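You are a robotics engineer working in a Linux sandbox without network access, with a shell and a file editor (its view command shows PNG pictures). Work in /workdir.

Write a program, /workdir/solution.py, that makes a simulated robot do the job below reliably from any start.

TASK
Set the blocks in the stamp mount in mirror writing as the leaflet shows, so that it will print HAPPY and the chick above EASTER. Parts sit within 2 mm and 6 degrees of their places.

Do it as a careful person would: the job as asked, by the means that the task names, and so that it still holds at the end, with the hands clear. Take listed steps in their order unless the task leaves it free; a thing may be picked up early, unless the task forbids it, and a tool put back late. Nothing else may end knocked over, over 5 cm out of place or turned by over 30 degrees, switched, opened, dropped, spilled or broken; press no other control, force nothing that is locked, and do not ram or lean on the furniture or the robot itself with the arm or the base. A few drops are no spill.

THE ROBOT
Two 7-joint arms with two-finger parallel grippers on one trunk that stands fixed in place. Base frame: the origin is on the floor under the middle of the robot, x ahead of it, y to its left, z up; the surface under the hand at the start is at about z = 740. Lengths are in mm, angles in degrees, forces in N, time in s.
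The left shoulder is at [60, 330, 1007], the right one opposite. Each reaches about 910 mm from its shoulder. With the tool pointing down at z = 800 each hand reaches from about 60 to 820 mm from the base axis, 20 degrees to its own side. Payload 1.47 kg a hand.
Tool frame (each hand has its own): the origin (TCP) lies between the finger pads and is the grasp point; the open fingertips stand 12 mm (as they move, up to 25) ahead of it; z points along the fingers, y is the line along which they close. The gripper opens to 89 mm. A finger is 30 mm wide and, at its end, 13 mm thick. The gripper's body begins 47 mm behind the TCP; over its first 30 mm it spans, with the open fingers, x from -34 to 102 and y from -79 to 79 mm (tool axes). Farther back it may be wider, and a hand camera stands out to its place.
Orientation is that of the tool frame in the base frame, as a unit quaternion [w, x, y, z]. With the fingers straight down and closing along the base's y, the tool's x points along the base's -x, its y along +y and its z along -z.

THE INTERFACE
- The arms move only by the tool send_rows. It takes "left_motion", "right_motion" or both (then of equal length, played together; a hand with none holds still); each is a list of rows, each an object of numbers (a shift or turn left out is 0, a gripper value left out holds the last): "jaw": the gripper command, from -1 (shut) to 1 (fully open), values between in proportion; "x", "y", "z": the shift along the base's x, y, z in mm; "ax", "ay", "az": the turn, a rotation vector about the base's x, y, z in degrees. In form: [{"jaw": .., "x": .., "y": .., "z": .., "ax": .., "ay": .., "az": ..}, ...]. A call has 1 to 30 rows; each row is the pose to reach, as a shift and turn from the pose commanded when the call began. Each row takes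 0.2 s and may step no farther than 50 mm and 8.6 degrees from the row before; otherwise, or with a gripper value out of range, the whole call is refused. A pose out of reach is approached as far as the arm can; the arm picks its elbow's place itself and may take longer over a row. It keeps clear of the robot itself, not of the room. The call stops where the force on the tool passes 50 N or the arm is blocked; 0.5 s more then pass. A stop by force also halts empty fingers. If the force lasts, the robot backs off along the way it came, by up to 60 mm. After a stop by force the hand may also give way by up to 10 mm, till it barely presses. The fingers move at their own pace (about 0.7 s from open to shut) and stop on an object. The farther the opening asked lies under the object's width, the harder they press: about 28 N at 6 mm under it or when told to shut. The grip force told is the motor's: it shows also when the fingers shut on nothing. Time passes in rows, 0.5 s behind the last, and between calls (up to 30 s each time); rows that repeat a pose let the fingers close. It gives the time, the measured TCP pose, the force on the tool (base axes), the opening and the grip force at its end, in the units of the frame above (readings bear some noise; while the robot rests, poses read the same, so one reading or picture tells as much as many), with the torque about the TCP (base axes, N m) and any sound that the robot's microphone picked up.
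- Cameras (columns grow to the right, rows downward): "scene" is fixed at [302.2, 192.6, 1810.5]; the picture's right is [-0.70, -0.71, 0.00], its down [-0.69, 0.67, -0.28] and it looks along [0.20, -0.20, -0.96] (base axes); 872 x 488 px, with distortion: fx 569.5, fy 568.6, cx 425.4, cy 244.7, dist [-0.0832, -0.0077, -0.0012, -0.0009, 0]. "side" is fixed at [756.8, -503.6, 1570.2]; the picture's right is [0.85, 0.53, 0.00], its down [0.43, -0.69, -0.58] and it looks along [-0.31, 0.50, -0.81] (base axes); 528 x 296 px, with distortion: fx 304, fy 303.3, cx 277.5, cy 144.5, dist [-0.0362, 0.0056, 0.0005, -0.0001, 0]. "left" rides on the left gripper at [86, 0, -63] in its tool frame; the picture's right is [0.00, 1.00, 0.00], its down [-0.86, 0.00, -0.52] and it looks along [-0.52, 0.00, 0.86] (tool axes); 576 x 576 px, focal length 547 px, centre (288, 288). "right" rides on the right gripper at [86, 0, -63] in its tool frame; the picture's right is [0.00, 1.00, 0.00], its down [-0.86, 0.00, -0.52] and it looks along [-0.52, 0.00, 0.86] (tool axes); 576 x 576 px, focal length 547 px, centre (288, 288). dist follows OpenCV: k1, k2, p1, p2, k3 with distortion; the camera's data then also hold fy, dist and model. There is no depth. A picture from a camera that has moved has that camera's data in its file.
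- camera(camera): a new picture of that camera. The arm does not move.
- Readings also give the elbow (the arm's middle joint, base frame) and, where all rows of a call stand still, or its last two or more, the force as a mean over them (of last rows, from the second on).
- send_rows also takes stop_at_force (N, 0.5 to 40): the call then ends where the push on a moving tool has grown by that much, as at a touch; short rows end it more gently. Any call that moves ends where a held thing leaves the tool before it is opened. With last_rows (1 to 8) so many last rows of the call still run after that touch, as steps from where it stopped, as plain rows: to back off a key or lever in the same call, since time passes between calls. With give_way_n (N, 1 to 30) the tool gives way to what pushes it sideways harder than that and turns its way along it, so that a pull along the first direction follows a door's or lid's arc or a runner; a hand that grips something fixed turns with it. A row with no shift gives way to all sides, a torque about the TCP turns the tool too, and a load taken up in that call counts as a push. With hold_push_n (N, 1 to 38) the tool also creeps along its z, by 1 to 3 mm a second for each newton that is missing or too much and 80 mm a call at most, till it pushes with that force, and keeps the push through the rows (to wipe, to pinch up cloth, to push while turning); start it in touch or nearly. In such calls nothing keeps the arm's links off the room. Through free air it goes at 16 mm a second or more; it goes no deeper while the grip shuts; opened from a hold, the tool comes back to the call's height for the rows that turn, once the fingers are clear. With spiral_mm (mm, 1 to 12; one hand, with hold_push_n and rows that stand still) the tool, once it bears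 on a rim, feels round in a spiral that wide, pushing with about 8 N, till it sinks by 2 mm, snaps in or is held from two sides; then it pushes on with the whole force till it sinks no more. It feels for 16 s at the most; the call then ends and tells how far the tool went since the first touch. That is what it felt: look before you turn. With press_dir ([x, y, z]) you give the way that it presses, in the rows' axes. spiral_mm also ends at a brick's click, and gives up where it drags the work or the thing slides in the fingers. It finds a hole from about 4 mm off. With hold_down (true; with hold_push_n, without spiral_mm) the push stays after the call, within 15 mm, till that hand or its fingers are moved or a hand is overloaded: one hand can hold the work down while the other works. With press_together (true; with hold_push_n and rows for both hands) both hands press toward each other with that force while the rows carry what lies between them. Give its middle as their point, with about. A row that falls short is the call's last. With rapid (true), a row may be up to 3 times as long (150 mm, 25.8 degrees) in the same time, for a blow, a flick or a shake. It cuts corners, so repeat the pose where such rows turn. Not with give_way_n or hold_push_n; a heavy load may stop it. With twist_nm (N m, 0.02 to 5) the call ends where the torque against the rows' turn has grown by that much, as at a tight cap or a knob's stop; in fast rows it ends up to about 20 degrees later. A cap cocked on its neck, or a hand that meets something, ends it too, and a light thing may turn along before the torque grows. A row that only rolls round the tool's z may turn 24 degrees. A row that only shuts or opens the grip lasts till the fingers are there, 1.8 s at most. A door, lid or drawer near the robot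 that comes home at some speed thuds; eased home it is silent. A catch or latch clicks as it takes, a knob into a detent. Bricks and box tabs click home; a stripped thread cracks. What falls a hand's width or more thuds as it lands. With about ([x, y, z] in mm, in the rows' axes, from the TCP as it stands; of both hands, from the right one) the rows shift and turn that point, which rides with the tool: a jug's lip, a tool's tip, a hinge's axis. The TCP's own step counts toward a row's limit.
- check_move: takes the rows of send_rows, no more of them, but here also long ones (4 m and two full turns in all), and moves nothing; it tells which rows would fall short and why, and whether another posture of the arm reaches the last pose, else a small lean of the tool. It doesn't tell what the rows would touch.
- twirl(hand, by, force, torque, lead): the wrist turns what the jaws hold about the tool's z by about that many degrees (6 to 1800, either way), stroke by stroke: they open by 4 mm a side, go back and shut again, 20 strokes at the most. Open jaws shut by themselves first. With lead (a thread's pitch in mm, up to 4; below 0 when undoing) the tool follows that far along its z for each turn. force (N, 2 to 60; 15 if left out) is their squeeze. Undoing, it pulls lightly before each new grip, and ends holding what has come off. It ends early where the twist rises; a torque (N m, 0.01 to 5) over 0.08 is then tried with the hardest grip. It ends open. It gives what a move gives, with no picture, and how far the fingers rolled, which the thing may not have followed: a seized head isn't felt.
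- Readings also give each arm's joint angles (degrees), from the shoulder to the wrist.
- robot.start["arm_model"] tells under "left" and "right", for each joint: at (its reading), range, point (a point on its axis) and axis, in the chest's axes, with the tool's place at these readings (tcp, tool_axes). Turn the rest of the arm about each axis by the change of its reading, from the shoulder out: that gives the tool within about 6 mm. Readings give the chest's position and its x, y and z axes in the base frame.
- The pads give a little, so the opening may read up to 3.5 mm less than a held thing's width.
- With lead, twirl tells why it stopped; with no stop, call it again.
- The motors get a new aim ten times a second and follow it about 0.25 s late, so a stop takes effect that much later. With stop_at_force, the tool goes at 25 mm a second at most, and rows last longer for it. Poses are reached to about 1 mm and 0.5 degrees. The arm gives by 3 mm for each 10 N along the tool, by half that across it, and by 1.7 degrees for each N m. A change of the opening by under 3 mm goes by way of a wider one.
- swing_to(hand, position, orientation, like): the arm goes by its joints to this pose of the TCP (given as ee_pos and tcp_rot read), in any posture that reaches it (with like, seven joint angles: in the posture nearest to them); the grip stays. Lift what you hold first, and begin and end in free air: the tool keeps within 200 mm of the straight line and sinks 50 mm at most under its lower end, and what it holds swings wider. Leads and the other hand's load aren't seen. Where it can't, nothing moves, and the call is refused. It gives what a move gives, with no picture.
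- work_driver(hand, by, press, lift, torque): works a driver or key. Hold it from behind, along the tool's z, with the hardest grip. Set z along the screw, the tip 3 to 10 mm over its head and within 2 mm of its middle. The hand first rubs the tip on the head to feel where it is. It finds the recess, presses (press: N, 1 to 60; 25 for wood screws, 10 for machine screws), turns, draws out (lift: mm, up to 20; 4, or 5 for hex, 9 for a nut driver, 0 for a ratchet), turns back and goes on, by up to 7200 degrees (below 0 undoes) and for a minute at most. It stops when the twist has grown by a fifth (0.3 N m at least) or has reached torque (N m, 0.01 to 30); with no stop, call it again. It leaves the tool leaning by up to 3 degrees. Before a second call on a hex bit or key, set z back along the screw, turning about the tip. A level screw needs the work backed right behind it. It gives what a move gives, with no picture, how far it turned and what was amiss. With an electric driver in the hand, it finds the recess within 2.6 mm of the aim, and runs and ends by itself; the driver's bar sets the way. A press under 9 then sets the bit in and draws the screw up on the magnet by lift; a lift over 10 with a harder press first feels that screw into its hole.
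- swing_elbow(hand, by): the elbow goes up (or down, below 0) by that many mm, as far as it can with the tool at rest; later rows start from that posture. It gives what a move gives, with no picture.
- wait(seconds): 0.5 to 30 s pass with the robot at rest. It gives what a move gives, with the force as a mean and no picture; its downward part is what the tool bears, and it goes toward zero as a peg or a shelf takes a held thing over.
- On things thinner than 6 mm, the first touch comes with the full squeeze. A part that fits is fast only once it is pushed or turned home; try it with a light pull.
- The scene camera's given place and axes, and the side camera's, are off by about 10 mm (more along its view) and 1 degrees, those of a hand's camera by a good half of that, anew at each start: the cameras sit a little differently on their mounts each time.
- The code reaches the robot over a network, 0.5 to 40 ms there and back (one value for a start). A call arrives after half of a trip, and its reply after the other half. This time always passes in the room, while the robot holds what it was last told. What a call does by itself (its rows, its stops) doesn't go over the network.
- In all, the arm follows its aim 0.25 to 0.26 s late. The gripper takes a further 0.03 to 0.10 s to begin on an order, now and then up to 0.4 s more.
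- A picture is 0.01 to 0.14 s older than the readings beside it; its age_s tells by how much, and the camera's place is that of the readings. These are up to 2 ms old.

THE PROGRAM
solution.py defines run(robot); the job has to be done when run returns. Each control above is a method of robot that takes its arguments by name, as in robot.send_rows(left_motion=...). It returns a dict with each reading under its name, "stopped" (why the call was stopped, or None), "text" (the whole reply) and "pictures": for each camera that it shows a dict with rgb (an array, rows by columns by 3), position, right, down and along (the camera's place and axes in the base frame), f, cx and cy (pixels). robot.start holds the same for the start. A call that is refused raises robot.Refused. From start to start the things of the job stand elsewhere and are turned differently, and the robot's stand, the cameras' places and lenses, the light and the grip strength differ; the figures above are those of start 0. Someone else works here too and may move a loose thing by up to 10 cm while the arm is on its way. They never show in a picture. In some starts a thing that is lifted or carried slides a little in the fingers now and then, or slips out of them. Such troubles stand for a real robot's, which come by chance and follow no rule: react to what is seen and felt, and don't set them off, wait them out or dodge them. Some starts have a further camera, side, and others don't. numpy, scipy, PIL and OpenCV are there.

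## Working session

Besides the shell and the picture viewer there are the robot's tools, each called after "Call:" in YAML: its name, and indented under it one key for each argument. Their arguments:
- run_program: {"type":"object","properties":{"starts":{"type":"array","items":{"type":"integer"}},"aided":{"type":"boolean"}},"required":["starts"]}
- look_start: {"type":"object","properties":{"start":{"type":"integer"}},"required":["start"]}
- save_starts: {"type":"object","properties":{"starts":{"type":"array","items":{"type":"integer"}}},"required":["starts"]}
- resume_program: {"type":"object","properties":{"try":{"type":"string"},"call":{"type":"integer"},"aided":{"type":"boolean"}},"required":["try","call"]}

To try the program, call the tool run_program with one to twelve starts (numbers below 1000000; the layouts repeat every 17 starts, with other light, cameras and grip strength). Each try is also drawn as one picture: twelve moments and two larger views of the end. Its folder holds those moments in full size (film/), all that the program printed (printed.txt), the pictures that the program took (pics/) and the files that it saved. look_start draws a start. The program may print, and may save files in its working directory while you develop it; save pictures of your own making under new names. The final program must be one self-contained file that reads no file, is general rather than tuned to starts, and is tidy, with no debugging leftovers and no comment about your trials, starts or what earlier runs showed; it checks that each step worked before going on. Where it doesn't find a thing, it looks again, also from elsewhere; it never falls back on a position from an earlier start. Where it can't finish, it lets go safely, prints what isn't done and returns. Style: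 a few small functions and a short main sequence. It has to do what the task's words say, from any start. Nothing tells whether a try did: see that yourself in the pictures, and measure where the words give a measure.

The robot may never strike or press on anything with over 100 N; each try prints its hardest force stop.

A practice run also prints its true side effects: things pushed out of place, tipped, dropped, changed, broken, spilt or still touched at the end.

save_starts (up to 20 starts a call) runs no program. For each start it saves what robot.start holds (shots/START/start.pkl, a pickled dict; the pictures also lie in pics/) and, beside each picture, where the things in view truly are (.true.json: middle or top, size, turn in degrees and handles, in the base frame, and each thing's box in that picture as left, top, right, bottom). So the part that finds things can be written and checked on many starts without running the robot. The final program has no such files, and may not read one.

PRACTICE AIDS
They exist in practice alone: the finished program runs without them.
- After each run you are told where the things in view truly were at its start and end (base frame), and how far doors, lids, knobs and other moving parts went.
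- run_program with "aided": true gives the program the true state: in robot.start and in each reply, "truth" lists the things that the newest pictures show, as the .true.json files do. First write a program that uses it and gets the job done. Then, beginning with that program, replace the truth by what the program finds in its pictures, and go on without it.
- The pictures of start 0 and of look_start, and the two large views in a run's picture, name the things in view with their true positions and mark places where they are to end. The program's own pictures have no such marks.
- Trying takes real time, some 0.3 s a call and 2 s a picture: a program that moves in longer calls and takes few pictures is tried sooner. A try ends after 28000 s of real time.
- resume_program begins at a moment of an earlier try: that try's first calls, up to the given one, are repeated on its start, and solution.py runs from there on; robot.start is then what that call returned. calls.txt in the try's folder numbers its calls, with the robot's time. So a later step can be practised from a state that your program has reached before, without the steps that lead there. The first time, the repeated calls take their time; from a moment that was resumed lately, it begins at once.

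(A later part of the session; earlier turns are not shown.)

```bash
cd /workdir && ls && wc -l src/*.py && cat mk.sh && cmp solution.py dev/final_020.py && echo same
```

```text
__pycache__
dev
mk.sh
pics
runs
shots
solution.py
src
src_v1
src_v2
src_v3
src_v4
src_v5
src_v6
src_v7
start0
v
  129 src/a_head.py
  604 src/b_vision.py
  219 src/c_arm.py
  234 src/d_scene.py
  104 src/e_plan.py
  398 src/f_job.py
 1688 total
cat src/[a-z]_*.py > dev/sol.py
if [ "$1" = final ]; then grep -v '#D$' dev/sol.py > solution.py
elif [ "$1" = chaos ]; then (cat dev/sol.py; echo "CAP = 4000"; echo "CHAOS, CHAOS_SEED = ${2:-0.7}, ${3:-0}"; cat dev/chaos.py dev/hooks.py) > solution.py
else cat dev/sol.py dev/hooks.py > solution.py; fi
python3 -m py_compile solution.py
same
```

```bash
cd /workdir && cat src/a_head.py src/c_arm.py src/e_plan.py
```

```text
"""Set the letter blocks in the stamp mount, in mirror writing and in the leaflet's order.

Lengths are in mm and angles in degrees. A pose is a 4x4 matrix. A block's frame lies in its
middle, with z out of its face and y towards the head of its letter. The mount's frame lies on its
top, amid the pockets, with x away from the red stripe.
"""
import contextlib
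import functools
import itertools
from collections import Counter, namedtuple

import cv2
import numpy as np
from scipy.ndimage import gaussian_filter, uniform_filter
from scipy.optimize import least_squares
from scipy.spatial import KDTree
from scipy.spatial.transform import Rotation

TEXT = [*"HAPPY", "chick", *"EASTER"]  # in the order of POCKETS
SAME_WHEN_TURNED = "HS"

BLOCK = np.array([10.5, 13.5, 15.0])  # half sizes, without the raised letter
BODY_TOP, ROUNDING = 13.1, 0.6  # of the coloured body
PLATE = np.array([9.8, 12.87, 14.65])  # the white face: half sizes and height
W, H = 6.22, 9.25  # half sizes of a letter's centre lines
BOWL = [(W, -H), (W, H), (-2.45, H), (-5.6, 7.4), (-W, 4.35), (-5.6, 0.95), (-2.45, -1), (W, -1)]
HOOK = [(-5.95, 6.6), (-3.15, H), (3.15, H), (5.95, 6.55), (5.95, 3.3), (3.25, 1), (0, 0)]
STROKES = {
    "H": [[(-W, -H), (-W, H)], [(W, -H), (W, H)], [(-W, 0), (W, 0)]],
    "A": [[(-W, -H), (0, H), (W, -H)], [(-4, -3.35), (4, -3.35)]],
    "P": [BOWL],
    "Y": [[(-W, H), (0, -0.35), (W, H)], [(0, -0.35), (0, -H)]],
    "E": [[(-W, H), (W, H), (W, -H), (-W, -H)], [(W, 0), (-3.75, 0)]],
    "S": [HOOK, [(-x, -y) for x, y in HOOK]],
    "T": [[(-6, H), (6, H)], [(0, H), (0, -H)]],
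    "R": [BOWL, [(-0.6, -1), (-W, -H)]],
    "chick": [[(-1.35, -7.1), (-1.35, -9.55)], [(3, -7.1), (3, -9.55)]],
}
STROKE_RADIUS = 1.27
HUES = {  # log(red / green) and log(blue / green) of the blocks' bodies, less those of the mount
    "H": (-0.64, 0.67), "A": (0.32, 0.47), "P": (-0.73, -0.48), "Y": (0.42, -0.55), "chick": (0.03, -1.06),
    "E": (0.22, 0.86), "S": (-1.01, 0.24), "T": (0.95, 0.11), "R": (0.26, -0.12),
    "wood": (0.09, -0.22), "white": (-0.15, 0.25),
}
GREY = (-0.19, 0.3)  # the hue of colourless light
CHICK_OVALS = [((-2.5, 6.4), (3.95, 3.95)), ((0.7, -1.95), (6.8, 5.3))]
CHICK_TIPS = [[(-9.4, 6.6), (-5.9, 7.85), (-5.9, 5.3)], [(9.1, 2.95), (5.1, 1.75), (6.4, -0.3)]]

# The row beyond the stripe prints on top; the print is mirrored, so both rows run from right to left.
POCKETS = [np.array([x, 27.0 * (k - 2.5), 0.0]) for x in (26.0, -26.0) for k in range(6)]
POCKET = np.array([14.0, 11.0, 13.0])  # half length, half width, depth
STRIPE = (np.array([-53.45, 0.0, 0.0]), np.array([4.0, 85.0]))  # middle, half sizes
MOUNT = (np.array([-1.0, 0.0, -19.0]), np.array([60.0, 95.0, 19.0]))
STOPS = (np.array([-1.0, 0.0, -33.0]), np.array([70.0, 105.0, 5.0]))
BOARD = (np.array([29.0, 0.0, -42.0]), np.array([170.0, 420.0, 4.0]))
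TABLE = (np.array([0.0, 0.0, -96.0]), np.array([2000.0, 2000.0, 50.0]))
BOARD_LEVEL, TABLE_LEVEL = -38.0, -46.0  # in the mount's frame
TABLE_Z = 740.0
LEAFLET_LEAN = 25.0
CLOSE = 300.0  # from within this distance, a picture tells whether a block is in its pocket
ROUND = 110.0  # so far from its middle, a look from all round shows how a block lies

VERBOSE = False  #D
TRIES, STEPS = 12, 90  # how often one pocket is tried, and after how many steps all stops

CAMERA_AT = np.array([86.1, 0.0, -63.3])  # in the tool frame
CAMERA_AXES = np.array([[0, -0.8559, -0.5171], [1, 0, 0], [0, -0.5171, 0.8559]])


# ---------------------------------------------------------------- geometry

def shift(x=0.0, y=0.0, z=0.0):
    pose = np.eye(4)
    pose[:3, 3] = x, y, z
    return pose


def turn(x=0.0, y=0.0, z=0.0):
    pose = np.eye(4)
    pose[:3, :3] = cv2.Rodrigues(np.radians([x, y, z], dtype=float))[0]
    return pose


def nudge(six):
    return shift(*six[:3]) @ turn(*six[3:6])


def make_pose(axes, place):
    pose = shift(*place)
    pose[:3, :3] = Rotation.from_matrix(axes).as_matrix()
    return pose


def inverse(pose):
    return np.linalg.inv(pose)


def apply(pose, points):
    return points @ pose[:3, :3].T + pose[:3, 3]


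def turn_between(a, b):
    """The rotation vector, in base axes, that turns pose a into pose b."""
    return Rotation.from_matrix(b[:3, :3] @ a[:3, :3].T).as_rotvec(degrees=True)


def between(a, b, share):
    return make_pose((turn(*share * turn_between(a, b)) @ a)[:3, :3], (a + share * (b - a))[:3, 3])


def distance(a, b):
    return np.linalg.norm(a[:3, 3] - b[:3, 3])


def angle(a, b):
    return np.linalg.norm(turn_between(a, b))


def heading(vector):
    return np.degrees(np.arctan2(vector[1], vector[0]))


def tilt(pose):
    return np.degrees(np.arccos(np.clip(pose[2, 2], -1, 1)))


def unit(vectors):
    return vectors / (np.linalg.norm(vectors, axis=-1, keepdims=True) + 1e-9)



# ---------------------------------------------------------------- the arms

class Trouble(Exception):
    """A step did not work as planned; the scene has to be looked at again."""


def tool_down(yaw, lean=0.0):
    """Fingers down; at yaw 0 the camera is on the robot's side, and a lean raises it."""
    return turn(z=yaw) @ turn(y=180 + lean)


def tool_yaw(pose):
    return heading(pose[:3, 1]) - 90


def straightened(pose):
    """The nearest pose with the fingers straight down."""
    way = unit(np.cross(pose[:3, 2], [0, 0, -1]))
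    return make_pose((turn(*(180 - tilt(pose)) * way) @ pose)[:3, :3], pose[:3, 3])


def finger_length(gap):
    """How far the fingertips stand ahead of the TCP."""
    return np.interp(gap, [0, 18, 27, 36, 44, 67, 89], [24.3, 25.3, 25.1, 24.7, 23.8, 19.4, 12])


@functools.lru_cache
def hand_boxes(gap):
    """The gripper's body, the wrist, the camera, the fingers and their links: (pose, half sizes)."""
    tip = finger_length(gap)
    boxes = [([0, 0, -70], [34, 79, 28]), ([-10, 0, -175], [52, 55, 105]), ([86, 0, -66], [17, 15, 19])]
    for side in (-1, 1):
        boxes.append(([0, side * (gap / 2 + 6.5), tip - 19], [15, 6.5, 19]))
        boxes.append(([0, side * (gap / 2 + 17), tip - 54], [15, 17, 16]))
    return [(shift(*middle), np.array(half, float)) for middle, half in boxes]


def clearance(pose, boxes, obstacles):
    """The least gap between boxes that ride on a pose and the obstacles; below 0 they overlap."""
    if not obstacles:
        return np.inf
    a, a_half = (np.array(part) for part in zip(*boxes))
    b, b_half = (np.array(part) for part in zip(*obstacles))
    seen = np.linalg.inv(pose @ a)[:, None] @ b
    axes, place = seen[..., :3, :3], seen[..., :3, 3]
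    along_a = abs(place) - a_half[:, None] - np.einsum("abij,bj->abi", abs(axes), b_half)
    along_b = (abs(np.einsum("abi,abij->abj", place, axes)) - b_half
               - np.einsum("abij,ai->abj", abs(axes), a_half))
    return np.maximum(along_a.max(axis=2), along_b.max(axis=2)).min()


class Arm:
    def __init__(self, robot, side):
        self.robot, self.side = robot, side
        self.sign = 1 if side == "left" else -1
        self.shoulder = np.array(robot.start["chest position"]) + [60, 330 * self.sign, 0]
        self.camera_error, self.colour_cast = np.r_[np.zeros(6), 0.3], np.zeros(2)
        self.keep_off = []  # tall things that the hand must go round
        self.failed = []  # poses at which a step went wrong
        self.load = None
        self.read(robot.start)
        self.aim = self.pose  # the commanded pose, about which the measured one scatters

    def read(self, reply):
        w, x, y, z = reply[f"{self.side}_tcp_rot"]
        axes = Rotation.from_quat([x, y, z, w]).as_matrix()
        self.pose = make_pose(axes, reply[f"{self.side}_ee_pos"])
        self.gap = reply[f"{self.side}_finger_gap"]
        self.joints = np.array(reply[f"{self.side}_joint angles"])
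        self.elbow = reply[f"{self.side}_elbow"]
        self.reply = reply  #D

    def look(self):
        self.read(self.robot.wait(seconds=0.5))  # a move returns before the arm is quite at rest
        self.check_load()
        picture = self.robot.camera(camera=self.side)["pictures"][self.side]
        return View(picture, self.pose[:3, 3], self.gap, self.camera_error, self.colour_cast)

    def bearing(self, place):
        return heading(place - self.shoulder)

    def winding(self, pose):
        """The wrist's turn, 0 to 360; at either end the camera points at the shoulder."""
        return (tool_yaw(pose) - self.bearing(pose[:3, 3])) % 360

    def spare_reach(self, pose):
        along = pose[:3, 2]
        way = pose[:3, 3] - 247 * along - self.shoulder
        return 649 - np.linalg.norm(way - 76 * unit(way - along * (way @ along)))

    def can_reach(self, pose):
        """Whether length and wrist allow a pose, and it is clear of the other arm's resting place."""
        across = max(-self.sign * (pose[1, 3] - back * pose[1, 2]) for back in (0, 300))
        return self.spare_reach(pose) > 8 and 12 < self.winding(pose) < 348 and across < 205

    def within_reach(self, pose):
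        """The pose, drawn towards the shoulder as far as the arm's length and tall things demand."""
        way, boxes = unit((self.shoulder - pose[:3, 3]) * [1, 1, 0]), hand_boxes(70)
        for _ in range(100):
            if self.spare_reach(pose) > 12 and clearance(pose, boxes, self.keep_off) > 6:
                break
            pose = shift(*3 * way) @ pose
        return pose

    def send(self, poses, gap=None, **options):
        """Play one row for each pose; gives the reason if the call was stopped."""
        steps = [np.r_[pose[:3, 3] - self.aim[:3, 3], turn_between(self.aim, pose)] for pose in poses]
        rows = [dict(zip(("x", "y", "z", "ax", "ay", "az"), map(float, step))) for step in steps]
        if gap is not None:
            rows[0]["jaw"] = float(np.clip(gap / 44.5 - 1, -1, 1))
        reply = self.robot.send_rows(**{f"{self.side}_motion": rows}, **options)
        self.read(reply)
        arrived = not reply["stopped"] and self.is_at(poses[-1], 4)
        self.aim = between(poses[-1], self.pose, 0.3) if arrived else self.pose
        self.check_load()
        return reply["stopped"]

    def check_load(self):
        if self.load and self.gap < self.load.grasp.width - 5:
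            letter, self.load = self.load.letter, None
            raise Trouble(f"{letter} slipped out of the fingers")

    def is_at(self, pose, tolerance):
        return distance(self.pose, pose) < tolerance and angle(self.pose, pose) < tolerance / 2

    def open_to(self, gap):
        self.send([self.aim] * 3, gap)

    def path_to(self, target, pace):
        """Poses along the straight line to a target, turning the way that the wrist allows."""
        start = self.aim
        wound = self.winding(start)
        wound += 360 * np.trunc((180 + self.sign * self.joints[6] - wound) / 270)
        yaw = self.winding(target) - wound + self.bearing(target[:3, 3]) - self.bearing(start[:3, 3])
        unturned = make_pose((turn(z=-yaw) @ target)[:3, :3], target[:3, 3])
        count = int(max(distance(start, target) / pace, (abs(yaw) + angle(start, unturned)) / 7.5)) + 1
        path = [between(start, unturned, t) for t in np.arange(1, count + 1) / count]
        return [make_pose((turn(z=yaw * k / count) @ pose)[:3, :3], pose[:3, 3])
                for k, pose in enumerate(path, 1)]

    def follow(self, path, gap=None):
        for first in range(0, len(path), 22):
            part = path[first:first + 22]
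            stopped = self.send(part, gap)
            if stopped or not self.is_at(part[-1], 8):
                self.failed.append(path[-1])
                raise Trouble(f"the {self.side} hand did not get to its goal: {stopped or 'fell short'}")

    def move(self, target, gap=None):
        """Go straight to a pose through free air."""
        self.follow(self.path_to(target, 25), gap)

    def move_exactly(self, target):
        self.move(target)
        if distance(self.pose, target) > 1:
            self.aim = self.pose
            self.move(target)

    def feel(self, target, force=4):
        """Go slowly towards a pose till something is touched; gives the way that is left."""
        self.send(self.path_to(target, max(4, distance(self.aim, target) / 20)), stop_at_force=force)
        return distance(self.pose, target)

    def wiggle(self):
        """Press lightly and go round in small circles, so that a part on a hole's rim drops in."""
        rounds = zip(np.linspace(1.2, 2.2, 26), np.linspace(0, 4 * np.pi, 26))
        ways = [shift(r * np.cos(a), r * np.sin(a)) for r, a in rounds] + [shift(x) for x in (1, 0.3, -0.3, 0.1)]
        self.send([way @ self.aim for way in ways], hold_push_n=5)

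    def at_height(self, z):
        return shift(z=z - self.aim[2, 3]) @ self.aim

    def rise(self, z):
        if self.pose[2, 3] < z - 4:
            self.move(self.within_reach(self.at_height(z)))

    def travel(self, target, z, gap=None):
        """Go to a pose without coming lower than z on the way, and without much lean while far from it."""
        self.rise(z)
        above = shift(z=max(z - target[2, 3], 0)) @ target
        detour = [straightened(pose) for pose in (self.aim, above) if tilt(pose) < 155]
        for goal in (detour if angle(self.aim, above) > 25 else []) + [above]:
            self.follow([self.within_reach(pose) for pose in self.path_to(goal, 30)], gap)
        self.raise_elbow()
        if distance(self.aim, target) > 3:
            self.move(target)

    def raise_elbow(self):
        """An elbow that has sunk towards the trunk would have the arm swerve to keep clear of it."""
        if self.sign * self.elbow[1] < 210:
            before = (self.joints, self.reply[self.side + "_elbow"], self.reply["t"])  #D
            self.read(self.robot.swing_elbow(hand=self.side, by=200))
            print("   elbow", before, self.joints, self.reply[self.side + "_elbow"], self.reply["t"], (self.pose - self.aim)[:3, 3], self.reply["stopped"])  #D

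    def is_contorted(self):
        """Whether the upper arm or the forearm is wound up, or the wrist bent backwards."""
        return abs(self.joints[2]) > 75 or abs(self.joints[4]) > 100 or self.joints[5] < 0

    def swing(self, pose):
        """Go to a pose by the joints, into the plain posture with the elbow up."""
        x, y, z, w = Rotation.from_matrix(pose[:3, :3]).as_quat()
        like = [-self.sign * self.bearing(pose[:3, 3]), -45, 0, 150, 0, 75, self.sign * (self.winding(pose) - 180)]
        self.read(self.robot.swing_to(hand=self.side, position=pose[:3, 3].tolist(),
                                      orientation=[w, x, y, z], like=list(map(float, like))))
        self.aim = self.pose

    def park(self):
        """Go up and aside, on a straight line as far as the joints allow."""
        home = shift(310, 450 * self.sign, TABLE_Z + 240) @ tool_down(100 * self.sign)
        if distance(self.pose, home) < 10:
            return
        self.rise(TABLE_Z + 160)
        wound = self.winding(self.aim) + self.sign * (np.clip(self.joints[6], -150, 150) - self.joints[6])
        with contextlib.suppress(Trouble):
            self.travel(shift(*home[:3, 3]) @ tool_down(wound + self.bearing(home[:3, 3])), TABLE_Z + 160)
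        with contextlib.suppress(self.robot.Refused):
            self.swing(home)


# ---------------------------------------------------------------- choosing grasps and places

class Grasp:
    """A way to hold a block, from one of its sides; the fingertips stop short of its middle.
    Fingers that come skewed turn the block as they shut."""

    def __init__(self, side, lean, skew, offset, short, play):
        self.width = 2 * abs(side[:3, 1] @ BLOCK)
        way = side @ turn(y=lean) @ turn(z=skew)
        self.span = 2 * abs(way[:3, 1]) @ BLOCK
        self.opening = self.span + 2 * play
        self.tool = way @ shift(offset, 0, short) @ tool_down(0) @ shift(z=-finger_length(self.width))
        self.fits_mount = side[2, 2] > 0.5 and abs(side[1, 1]) > 0.5 and lean == skew == 0
        self.cost = (0.15 * abs(offset) + 0.8 * (5 - play) + 0.5 * abs(short - 3) + 0.1 * abs(lean)
                     + 3 * np.sqrt(abs(skew)))
        self.side, self.lean = side, lean

    def rest(self):
        """How the block is turned on being set down: as it is let go, and once it has rocked onto a
        side, which it does from 15 degrees. Its face is to come the most upward."""
        ways = [Rest(turn(y=np.clip(self.lean + roll, -30, 45) - self.lean) @ self.side.T, turn(y=roll) @ self.side.T)
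                for roll in (0, -90, 90) if -45 <= self.lean + roll <= 60]
        return min(ways, key=lambda way: round(tilt(way.settled)))


GRASPS = sorted(itertools.starmap(Grasp, itertools.chain(
    itertools.product(TURNS, (0, -15, 15, -30, 30, 45), [0], (0, -3, 3, -6, 6, -9, 9), (3, 6, 0), (5, 3.5, 2.5)),
    itertools.product(TURNS, [0], (-15, 15, -30, 30, -45, 45), (0, -4, 4, -8, 8), (3, 6), [3]))),
    key=lambda grasp: grasp.cost)
Rest = namedtuple("Rest", "released settled")
Plan = namedtuple("Plan", "cost arm grasp seat")
Load = namedtuple("Load", "letter grasp hold")


def strain(arm, pose):
    """A cost that grows near the ends of the arm's reach and the wrist's turn, where the hand comes
    in line with the forearm, and where something failed."""
    if not arm.can_reach(pose):
        return np.inf
    outward = pose[:2, 2] @ unit((pose[:3, 3] - arm.shoulder)[:2])
    return (0.1 * max(abs(arm.winding(pose) - 180) - 135, 0) + 0.1 * max(30 - arm.spare_reach(pose), 0)
            + 30 * max(outward - 0.4, 0)
            + 6 * sum(distance(pose, old) < 80 and angle(pose, old) < 20 for old in arm.failed))


def effort(arm, pose):
    """A small cost that keeps each arm on its own side, and to a pose that it is already near."""
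    return (0.002 * (500 - arm.sign * pose[1, 3]) + 0.002 * min(distance(arm.pose, pose), 250)
            + 0.2 * (1 - arm.pose[:3, 0] @ pose[:3, 0]))


def tightness(poses, gap, obstacles):
    """A cost that grows as the room round the hand gets scarce."""
    room = min(clearance(pose, hand_boxes(gap), obstacles) for pose in poses)
    return np.inf if room < 0.8 else 1.2 * max(4.5 - room, 0) ** 2


def plan_grasp(arms, scene, block, k, grasps=GRASPS):
    """The cheapest way to bring a block nearer to pocket k; with no seat, it is set down first."""
    best, obstacles = Plan(np.inf, None, None, None), scene.obstacles(but=block)
    for grasp in grasps:
        pose = block.pose @ grasp.tool
        if grasp.cost > best.cost:
            break
        if tilt(pose) < 130:
            continue
        for arm in arms:
            cost = grasp.cost + strain(arm, pose) + effort(arm, pose)
            options = [Plan(cost + 12 + 0.2 * tilt(grasp.rest.settled), arm, grasp, None)]
            for seat in scene.seats(k) if grasp.fits_mount and k is not None else []:
                room = tightness([seat @ grasp.tool], grasp.width, obstacles)
                options.append(Plan(cost + strain(arm, seat @ grasp.tool) + 0.3 * room, arm, grasp, seat))
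            plan = min(options, key=lambda plan: plan.cost)
            if plan.cost < best.cost:
                room = tightness([pose, pose @ shift(z=-30)], grasp.opening, obstacles)
                best = min(best, plan._replace(cost=plan.cost + room), key=lambda plan: plan.cost)
    return best


def free_spot(arms, arm, scene, k):
    """Where on the board this hand can set its block down, so that it is easily taken on to pocket k."""
    letter, grasp, _ = arm.load
    obstacles, choices = scene.obstacles(), []
    for x, y in itertools.product(range(-110, 161, 30), range(-360, 361, 30)):
        spot = scene.site @ shift(x, y, BOARD_LEVEL + height_of(grasp.rest.settled))
        room = clearance(spot @ shift(z=60), [(np.eye(4), np.array([1, 1, 60]))], obstacles[2:])
        for yaw in range(0, 360, 30) if room > 42 else []:
            pose = spot @ turn(z=yaw) @ grasp.rest.released @ grasp.tool
            choices.append((0.005 * distance(spot, arm.pose) + 0.1 * max(70 - room, 0) + strain(arm, pose)
                            + 0.003 * angle(arm.pose, pose), spot @ turn(z=yaw), pose))
    best, plain = (np.inf, None), [g for g in GRASPS if g.opening - g.width > 9 and g.cost < 5.5]
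    for count, (cost, spot, pose) in enumerate(sorted(choices, key=lambda choice: choice[0])):
        if cost > best[0] or (count > 60 and best[1] is not None):
            break
        cost += tightness([pose], grasp.span + 10, obstacles)
        if cost < best[0]:
            cost += min(plan_grasp(arms, scene, Block(letter, spot @ grasp.rest.settled, 0), k, plain).cost, 100)
            best = min(best, (cost, spot), key=lambda choice: choice[0])
    if best[1] is None:
        raise Trouble(f"there is no room to set {letter} down")
    return best[1]
```

```bash
cd /workdir && cat src/f_job.py
```

```text
# ---------------------------------------------------------------- looking

CALIBRATION_VIEWS = [  # the point looked at, in the mount's frame; swing, reach and lean
    (0, 0, 40, 360, 0), (0, 80, 60, 330, 0), (35, 0, 90, 260, 22), (-35, 0, 90, 280, -15),
    (0, 0, 150, 230, 0), (0, -60, 180, 240, 0), (0, 0, 215, 230, 0)]

ROUND_VIEWS = [(90, 0), (180, 0), (270, 0), (325, -20), (225, -20), (135, -20), (75, -20), (25, -20)]


def use(arm, arms):
    """The arm, once the other one is out of its way and it has a plain posture itself."""
    for other in arms:
        if other is not arm or (arm.is_contorted() and arm.load is None):
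            other.park()
    return arm


def nearest_arm(arms, point):
    return use(min(arms, key=lambda arm: np.linalg.norm(arm.shoulder - point)), arms)


def look_at(arm, point, swing, reach, lean=0.0):
    """A picture of a point; swing takes the camera from the shoulder's side towards the other arm."""
    pose = shift(*point)
    for _ in range(4):
        axes = tool_down(arm.bearing(pose[:3, 3]) + arm.sign * swing, lean)
        camera = axes @ make_pose(CAMERA_AXES, CAMERA_AT)
        pose = arm.within_reach(shift(*point - camera[:3, 3] - reach * camera[:3, 2]) @ axes)
    with contextlib.suppress(Trouble):  # a picture from short of the goal serves as well
        arm.travel(pose, TABLE_Z + 130, gap=89)
    return arm.look()


def search_mount(arm, outline):
    for y, x in itertools.product((0, 150, -130, 320), (480, 340, 600)):
        mount = find_mount(look_at(arm, np.array([x, y * arm.sign, TABLE_Z]), 35, 480), outline)
        if mount is not None:
            return mount
    raise Trouble("the mount is nowhere to be seen")


def sight_mount(arm, mount):
    """Look at the mount from all round; gives the pictures that show it, each with its pose."""
    views = [look_at(arm, apply(mount, np.array([x, y, 0.0])), swing, reach, lean)
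             for x, y, swing, reach, lean in CALIBRATION_VIEWS]
    sightings = [(view, find_mount(view, MOUNT_OUTLINE)) for view in views]
    sightings = [(view, pose) for view, pose in sightings if pose is not None]
    if len(sightings) >= 3:
        (error,), mount, _ = calibrate([sightings])
        print("first", arm.side, error, mount[:3, 3], len(sightings))  #D
        sightings = []
        for view in views:
            view.correct(error)
            pose, support = fit_pose(view, mount, lambda *_: MOUNT_OUTLINE, (8, 4, 2, 1.5), [3, 3, 3, 0.3, 0.3, 1])
            sightings += [(view, pose)] if support > 0.6 else []
    if len(sightings) < 3:
        raise Trouble("the mount is not seen well enough")
    return sightings


def calibrate_cameras(arms, scene):
    """Find the hand cameras' true places, and with them the mount's."""
    mount = search_mount(use(arms[0], arms), MOUNT_OUTLINE)
    sightings = [sight_mount(use(arm, arms), mount) for arm in arms]
    errors, mount, misfit = calibrate(sightings)
    if misfit > 1.0:
        raise Trouble("the views of the mount disagree")
    for arm, error, own in zip(arms, errors, sightings):
        arm.camera_error, arm.colour_cast = error, colour_cast([view for view, _ in own], mount)
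        print("calibrated", arm.side, error, mount[:3, 3], turn_between(np.eye(4), mount), round(misfit, 2), len(own))  #D
        print("cast", arm.side, arm.colour_cast)  #D
    scene.mount = scene.site = mount


def survey(arms, scene):
    """Find the mount, the leaflet and the blocks."""
    for arm in arms:
        arm.park()
    calibrate_cameras(arms, scene)
    views = [look_at(use(arm, arms), apply(scene.site, np.array([0, y * arm.sign, BOARD_LEVEL])), 30, 440)
             for arm in arms[::-1] for y in (100, 320)]
    box = leaflet_box(np.concatenate([paper_foot(view, scene.site) for view in views]))
    if box is not None:
        scene.leaflet = (scene.site @ box[0], box[1])
        for arm in arms:
            arm.keep_off = [scene.leaflet]
    for view in views:
        scene.observe(view)
    scene.surveyed = True
    print("leaflet", scene.leaflet and scene.leaflet[0][:3, 3], "missing", scene.missing())  #D


def find_mount_again(arms, scene):
    arm = nearest_arm(arms, scene.mount[:3, 3])
    scene.move_mount(search_mount(arm, scene.mount_outline()))
    scene.move_mount(scene.fit_mount(look_at(arm, scene.mount[:3, 3], 90, 250)))
    scene.mount_astray = False


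def search_at(arms, scene, point, swing, reach, lean=0.0):
    """Note the blocks round a point; gives the picture."""
    view = look_at(nearest_arm(arms, point), point, swing, reach, lean)
    scene.observe(view)
    print("   search", point, swing, scene.missing())  #D
    return view


def look_round(arms, scene, place):
    """Look at a place from all sides, unless all blocks are found standing before that; gives the pictures."""
    point, views = np.array([*place[:2], scene.level(BOARD_LEVEL + 30)]), []
    for block in scene.toppled(point):
        scene.lose(block)
    for swing, lean in ROUND_VIEWS:
        if not scene.missing() and not scene.toppled(point):
            return views
        views.append(search_at(arms, scene, point, swing, 260, lean))
    scene.observe_round(views, point)
    return views


def follow_colours(arms, scene, views):
    """Look round the places at which these pictures show the colour of a missing block."""
    for letter in scene.missing():
        spot = scene.colour_spot(views, letter) if views and letter in scene.missing() else None
        if spot is not None:
            look_round(arms, scene, spot)


def search_blocks(arms, scene):
    """Look round the place where a block went missing, then over the table, till all are known."""
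    views = [] if scene.lost_at is None else look_round(arms, scene, scene.lost_at)
    follow_colours(arms, scene, views)
    for side, swing, y, x in itertools.product((-1, 1), (40, 220), (110, 330), (70, -90)):
        if scene.missing():
            point = apply(scene.site, np.array([x, side * y, BOARD_LEVEL]))
            views.append(search_at(arms, scene, point, swing, 380))
    follow_colours(arms, scene, views)


def check_mount(arms, scene):
    """Look the finished stamp over; a pocket stays filled only if its block is seen in it again."""
    expected = set(scene.filled)
    for k in expected:
        scene.unseat(k)
    for swing, y in itertools.product((90, 270, 30), (-40, 40)):
        if expected <= scene.filled:
            break
        point = apply(scene.mount, np.array([0, y, 15.0]))
        view = look_at(nearest_arm(arms, scene.mount[:3, 3]), point, swing, 220)
        scene.move_mount(scene.fit_mount(view))
        scene.observe(view)
    print("   check", sorted(scene.filled))  #D
    return expected <= scene.filled


# ---------------------------------------------------------------- handling a block

def carry_height(scene):
    """The TCP's height at which a held block passes over all other blocks."""
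    lowest = scene.level(74) if scene.surveyed else TABLE_Z + 130
    return max([lowest] + [block.pose[2, 3] + 72 for block in scene.loose])


def look_again(arm, scene, block):
    """The block as a close picture shows it: by its face, or by its colour if it was seen from near."""
    view = arm.look()
    for seen in scene.observe(view):
        if seen.letter == block.letter and distance(seen.pose, block.pose) < 19:
            return seen
    if (block in scene.loose and block.reach < CLOSE and (block.outlined or not faces(view, block.pose, 35))
            and shows_body(view, block.letter, block.pose, scene.mount_boxes()[:1] + scene.block_boxes(block))):
        return block
    scene.lose(block)
    arm.failed.append(arm.pose)
    raise Trouble(f"{block.letter} is not where it was")


def approach(arms, scene, block, k):
    """Hover over a block till a close look bears out the plan for it; gives both."""
    plan = None
    for _ in range(6):
        looked, plan = plan, plan_grasp(arms, scene, block, k)
        if plan.arm is None:
            raise Trouble(f"there is no room to take hold of {block.letter}")
        hover = plan.arm.within_reach(block.pose @ plan.grasp.tool @ shift(z=-66))
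        if looked and plan.arm.is_at(hover, 20):
            return block, plan
        use(plan.arm, arms).travel(hover, carry_height(scene), gap=70)
        block = look_again(plan.arm, scene, block)
        if block.is_unsure():
            raise Trouble(f"{block.letter} lies over")
    raise Trouble(f"there is no steady view of {block.letter}")


def pick(arm, scene, block, grasp):
    """Take hold of a block and lift it."""
    pose = block.pose @ grasp.tool
    arm.move(pose @ shift(z=-24), gap=grasp.opening)
    scene.lose(block)
    if arm.feel(pose) > 4:
        arm.failed.append(pose)
        raise Trouble(f"the fingers met something on the way to {block.letter}")
    arm.open_to(grasp.width - 8)
    print("   grip", arm.gap, arm.pose[:3, 3] - pose[:3, 3])  #D
    if not grasp.width - 4 < arm.gap < grasp.span + 5:
        arm.failed.append(pose)
        raise Trouble(f"{block.letter} is not between the fingers")
    hold = inverse(arm.pose) @ block.pose
    hold[1, 3] = 0
    arm.load = Load(block.letter, grasp, hold)
    arm.rise(max(carry_height(scene), arm.pose[2, 3] + 30))


def let_go(arm, scene, play):
    """Open the fingers a little and draw them back from the block."""
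    width, arm.load = max(arm.load.grasp.width, arm.gap), None
    arm.open_to(width + 2 * play)
    arm.move(arm.aim @ shift(z=-22))
    arm.rise(carry_height(scene))


def line_up(arm, scene, place):
    """From a new picture, the tool's pose that has the held block just over its pocket."""
    view = arm.look()
    hold, support = fit_held_block(view, arm.load.letter, arm.load.hold)
    print("   hold", hold[:3, 3], "slid", (hold - arm.load.hold)[:3, 3], turn_between(arm.load.hold, hold), round(support, 2), round(likeness(view, view.tool @ hold, arm.load.letter), 2))  #D
    if support < 0.55 or likeness(view, view.tool @ hold, arm.load.letter) < 0.6:
        raise Trouble(f"{arm.load.letter} is not held as it should be")
    arm.load = arm.load._replace(hold=hold)
    mount = scene.fit_mount(view, [block_box(view.tool @ hold)])
    if mount is None:
        scene.mount_astray = True
        raise Trouble("the mount is not where it was")
    if distance(mount @ place, scene.mount @ place) > 1.5:
        scene.move_mount(mount)
    seated = mount @ place @ inverse(hold)
    if tilt(seated) < 168 or clearance(seated, hand_boxes(arm.gap), scene.obstacles()) < -1:
        raise Trouble(f"{arm.load.letter} has slid too far in the fingers")
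    return shift(z=POCKET[2] + 2) @ seated


def sink(arm, over):
    """Lower the held block from just over its pocket, feeling for the way in; true if it went in."""
    def depth():
        return over[2, 3] - arm.pose[2, 3]

    arm.move_exactly(over)
    before = (arm.pose - over)[:3, 3]  #D
    arm.feel(shift(z=-POCKET[2] - 5) @ over, force=6)
    print("   insert", before, (arm.pose - over)[:3, 3], "tool", (inverse(over) @ arm.pose)[:2, 3])  #D
    if depth() < POCKET[2]:
        arm.wiggle()
        print("   wiggle", (arm.pose - over)[:3, 3], "tool", (inverse(over) @ arm.pose)[:2, 3], arm.reply["stopped"], arm.reply[arm.side + "_ft_force"])  #D
    if 8 < depth() < POCKET[2] + 1:
        arm.feel(arm.at_height(over[2, 3] - POCKET[2] - 5), force=6)
        print("   home", (arm.pose - over)[:3, 3])  #D
    if depth() < POCKET[2]:
        arm.send([arm.aim] * 4, hold_push_n=8, spiral_mm=3)
        print("   spiral", (arm.pose - over)[:3, 3], "tool", (inverse(over) @ arm.pose)[:2, 3], arm.reply["stopped"])  #D
    if depth() > 8:
        return True
    arm.move(arm.at_height(over[2, 3] + 1))
    return False


def insert(arm, scene, k, seat):
    """Set the held block into pocket k, let go, and look whether it sits there."""
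    place, above = inverse(scene.mount) @ seat, seat @ inverse(arm.load.hold)
    arm.travel(shift(z=carry_height(scene) - above[2, 3]) @ above, carry_height(scene))
    if arm.feel(line_up(arm, scene, place)) > 4:
        raise Trouble(f"something lies on pocket {k + 1}")
    if not any(sink(arm, line_up(arm, scene, place)) for _ in range(3)):
        raise Trouble(f"{arm.load.letter} does not go into its pocket")
    scene.note(Block(arm.load.letter, seat, CLOSE))
    let_go(arm, scene, 3.5)
    view = arm.look()
    scene.move_mount(scene.fit_mount(view))
    scene.observe(view)
    if k in scene.filled:
        arm.failed = []


def set_down(arms, arm, scene, k):
    """Put the held block on a free part of the board."""
    letter, grasp, hold = arm.load
    spot = free_spot(arms, arm, scene, k)
    target = spot @ grasp.rest.released @ inverse(hold)
    print("   set down", spot[:3, 3], heading(spot[:3, 0]), tilt(grasp.rest.settled), tilt(target))  #D
    arm.travel(shift(z=30) @ target, carry_height(scene))
    arm.feel(shift(z=-6) @ target, force=3)
    scene.note(Block(letter, spot @ grasp.rest.settled, CLOSE))
    let_go(arm, scene, 5)


# ---------------------------------------------------------------- the job

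def make_room(arms, scene, block):
    """A neighbour that can be taken away from a hemmed-in block; else a pocket is marked for emptying."""
    for other in sorted(scene.loose, key=lambda other: distance(other.pose, block.pose))[1:]:
        if distance(other.pose, block.pose) < 70 and plan_grasp(arms, scene, other, None).arm:
            return other
    gap, k = min(((distance(scene.seats(k)[0], block.pose), k) for k in scene.filled), default=(np.inf, None))
    if gap < 50:
        scene.unseat(k)
        scene.kept_empty.add(k)
    else:
        scene.lose(block)
    raise Trouble(f"there is no room to take hold of {block.letter}")


def next_block(arms, scene, k):
    """The block to handle for pocket k, and the pocket it is meant for (None: it is in the way)."""
    blocks = scene.strays() or [b for b in scene.loose if b.letter == TEXT[k]]
    choices = [(b, k if b.letter == TEXT[k] and not scene.kept_empty else None) for b in blocks]
    cost, choice = min(((plan_grasp(arms, scene, *c).cost, c) for c in choices), key=lambda c: c[0])
    return choice if cost < np.inf else (make_room(arms, scene, choice[0]), None)


def advance(arms, scene, k):
    """Handle one block on the way to filling pocket k."""
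    block, k = next_block(arms, scene, k)
    block, plan = approach(arms, scene, block, k)
    print(block.letter, k, plan.arm.side, block.pose[:3, 3], round(heading(block.pose[:3, 0])), round(tilt(block.pose)), "cost", round(plan.cost, 1), round(plan.grasp.cost, 1), "direct", plan.seat is not None, plan.arm.joints)  #D
    pick(plan.arm, scene, block, plan.grasp)
    try:
        if plan.seat is None:
            set_down(arms, plan.arm, scene, k)
        else:
            insert(plan.arm, scene, k, plan.seat)
    finally:
        scene.lost_at = plan.arm.pose[:3, 3]


def back_off(arms, scene):
    """After trouble: get the hands clear and empty."""
    for arm in arms:
        if arm.load is None and arm.pose[2, 3] < carry_height(scene) - 10:
            arm.open_to(max(arm.gap + 4, 32))
        arm.rise(carry_height(scene))
        if arm.load:
            set_down(arms, arm, scene, None)


def next_step(arms, scene, tries):
    """Do what is most pressing; true once nothing is left that can be done."""
    back_off(arms, scene)
    at_hand = [block.letter for block in scene.loose]
    todo = [k for k in scene.empty_pockets() if TEXT[k] in at_hand and tries[k] < TRIES]
    if not todo or not scene.strays() and not scene.missing():
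        scene.kept_empty.clear()
    if not scene.surveyed:
        survey(arms, scene)
    elif scene.mount_astray:
        find_mount_again(arms, scene)
    elif scene.missing() and tries["vain searches"] < 3:
        search_blocks(arms, scene)
        tries["vain searches"] += bool(scene.missing())
    elif any(block.is_unsure() for block in scene.loose):
        look_round(arms, scene, max(scene.loose, key=Block.is_unsure).pose[:3, 3])
    elif todo:
        tries[todo[0]] += 1
        advance(arms, scene, todo[0])
    else:
        return check_mount(arms, scene)
    return False


def fill_mount(robot, arms, scene):
    tries = Counter()
    for _ in range(STEPS):
        try:
            if next_step(arms, scene, tries):
                return
        except (Trouble, robot.Refused, cv2.error, np.linalg.LinAlgError) as trouble:
            print(f"Trying again, as {trouble}.")


def withdraw(robot, arm, scene):
    """Lower whatever the hand still holds till it rests, let go, and move the hand aside."""
    with contextlib.suppress(Trouble, robot.Refused):
        if arm.load:
            arm.feel(arm.at_height(TABLE_Z + 35), force=3)
            let_go(arm, scene, 5)
    with contextlib.suppress(Trouble, robot.Refused):
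        arm.park()


def run(robot):
    arms, scene = [Arm(robot, "right"), Arm(robot, "left")], Scene()
    try:
        fill_mount(robot, arms, scene)
    finally:
        for arm in arms:
            withdraw(robot, arm, scene)
        undone = [f"{TEXT[k]} (pocket {k + 1})" for k in scene.empty_pockets()]
        print("Not set: " + ", ".join(undone) if undone else "All twelve blocks are set.")
```

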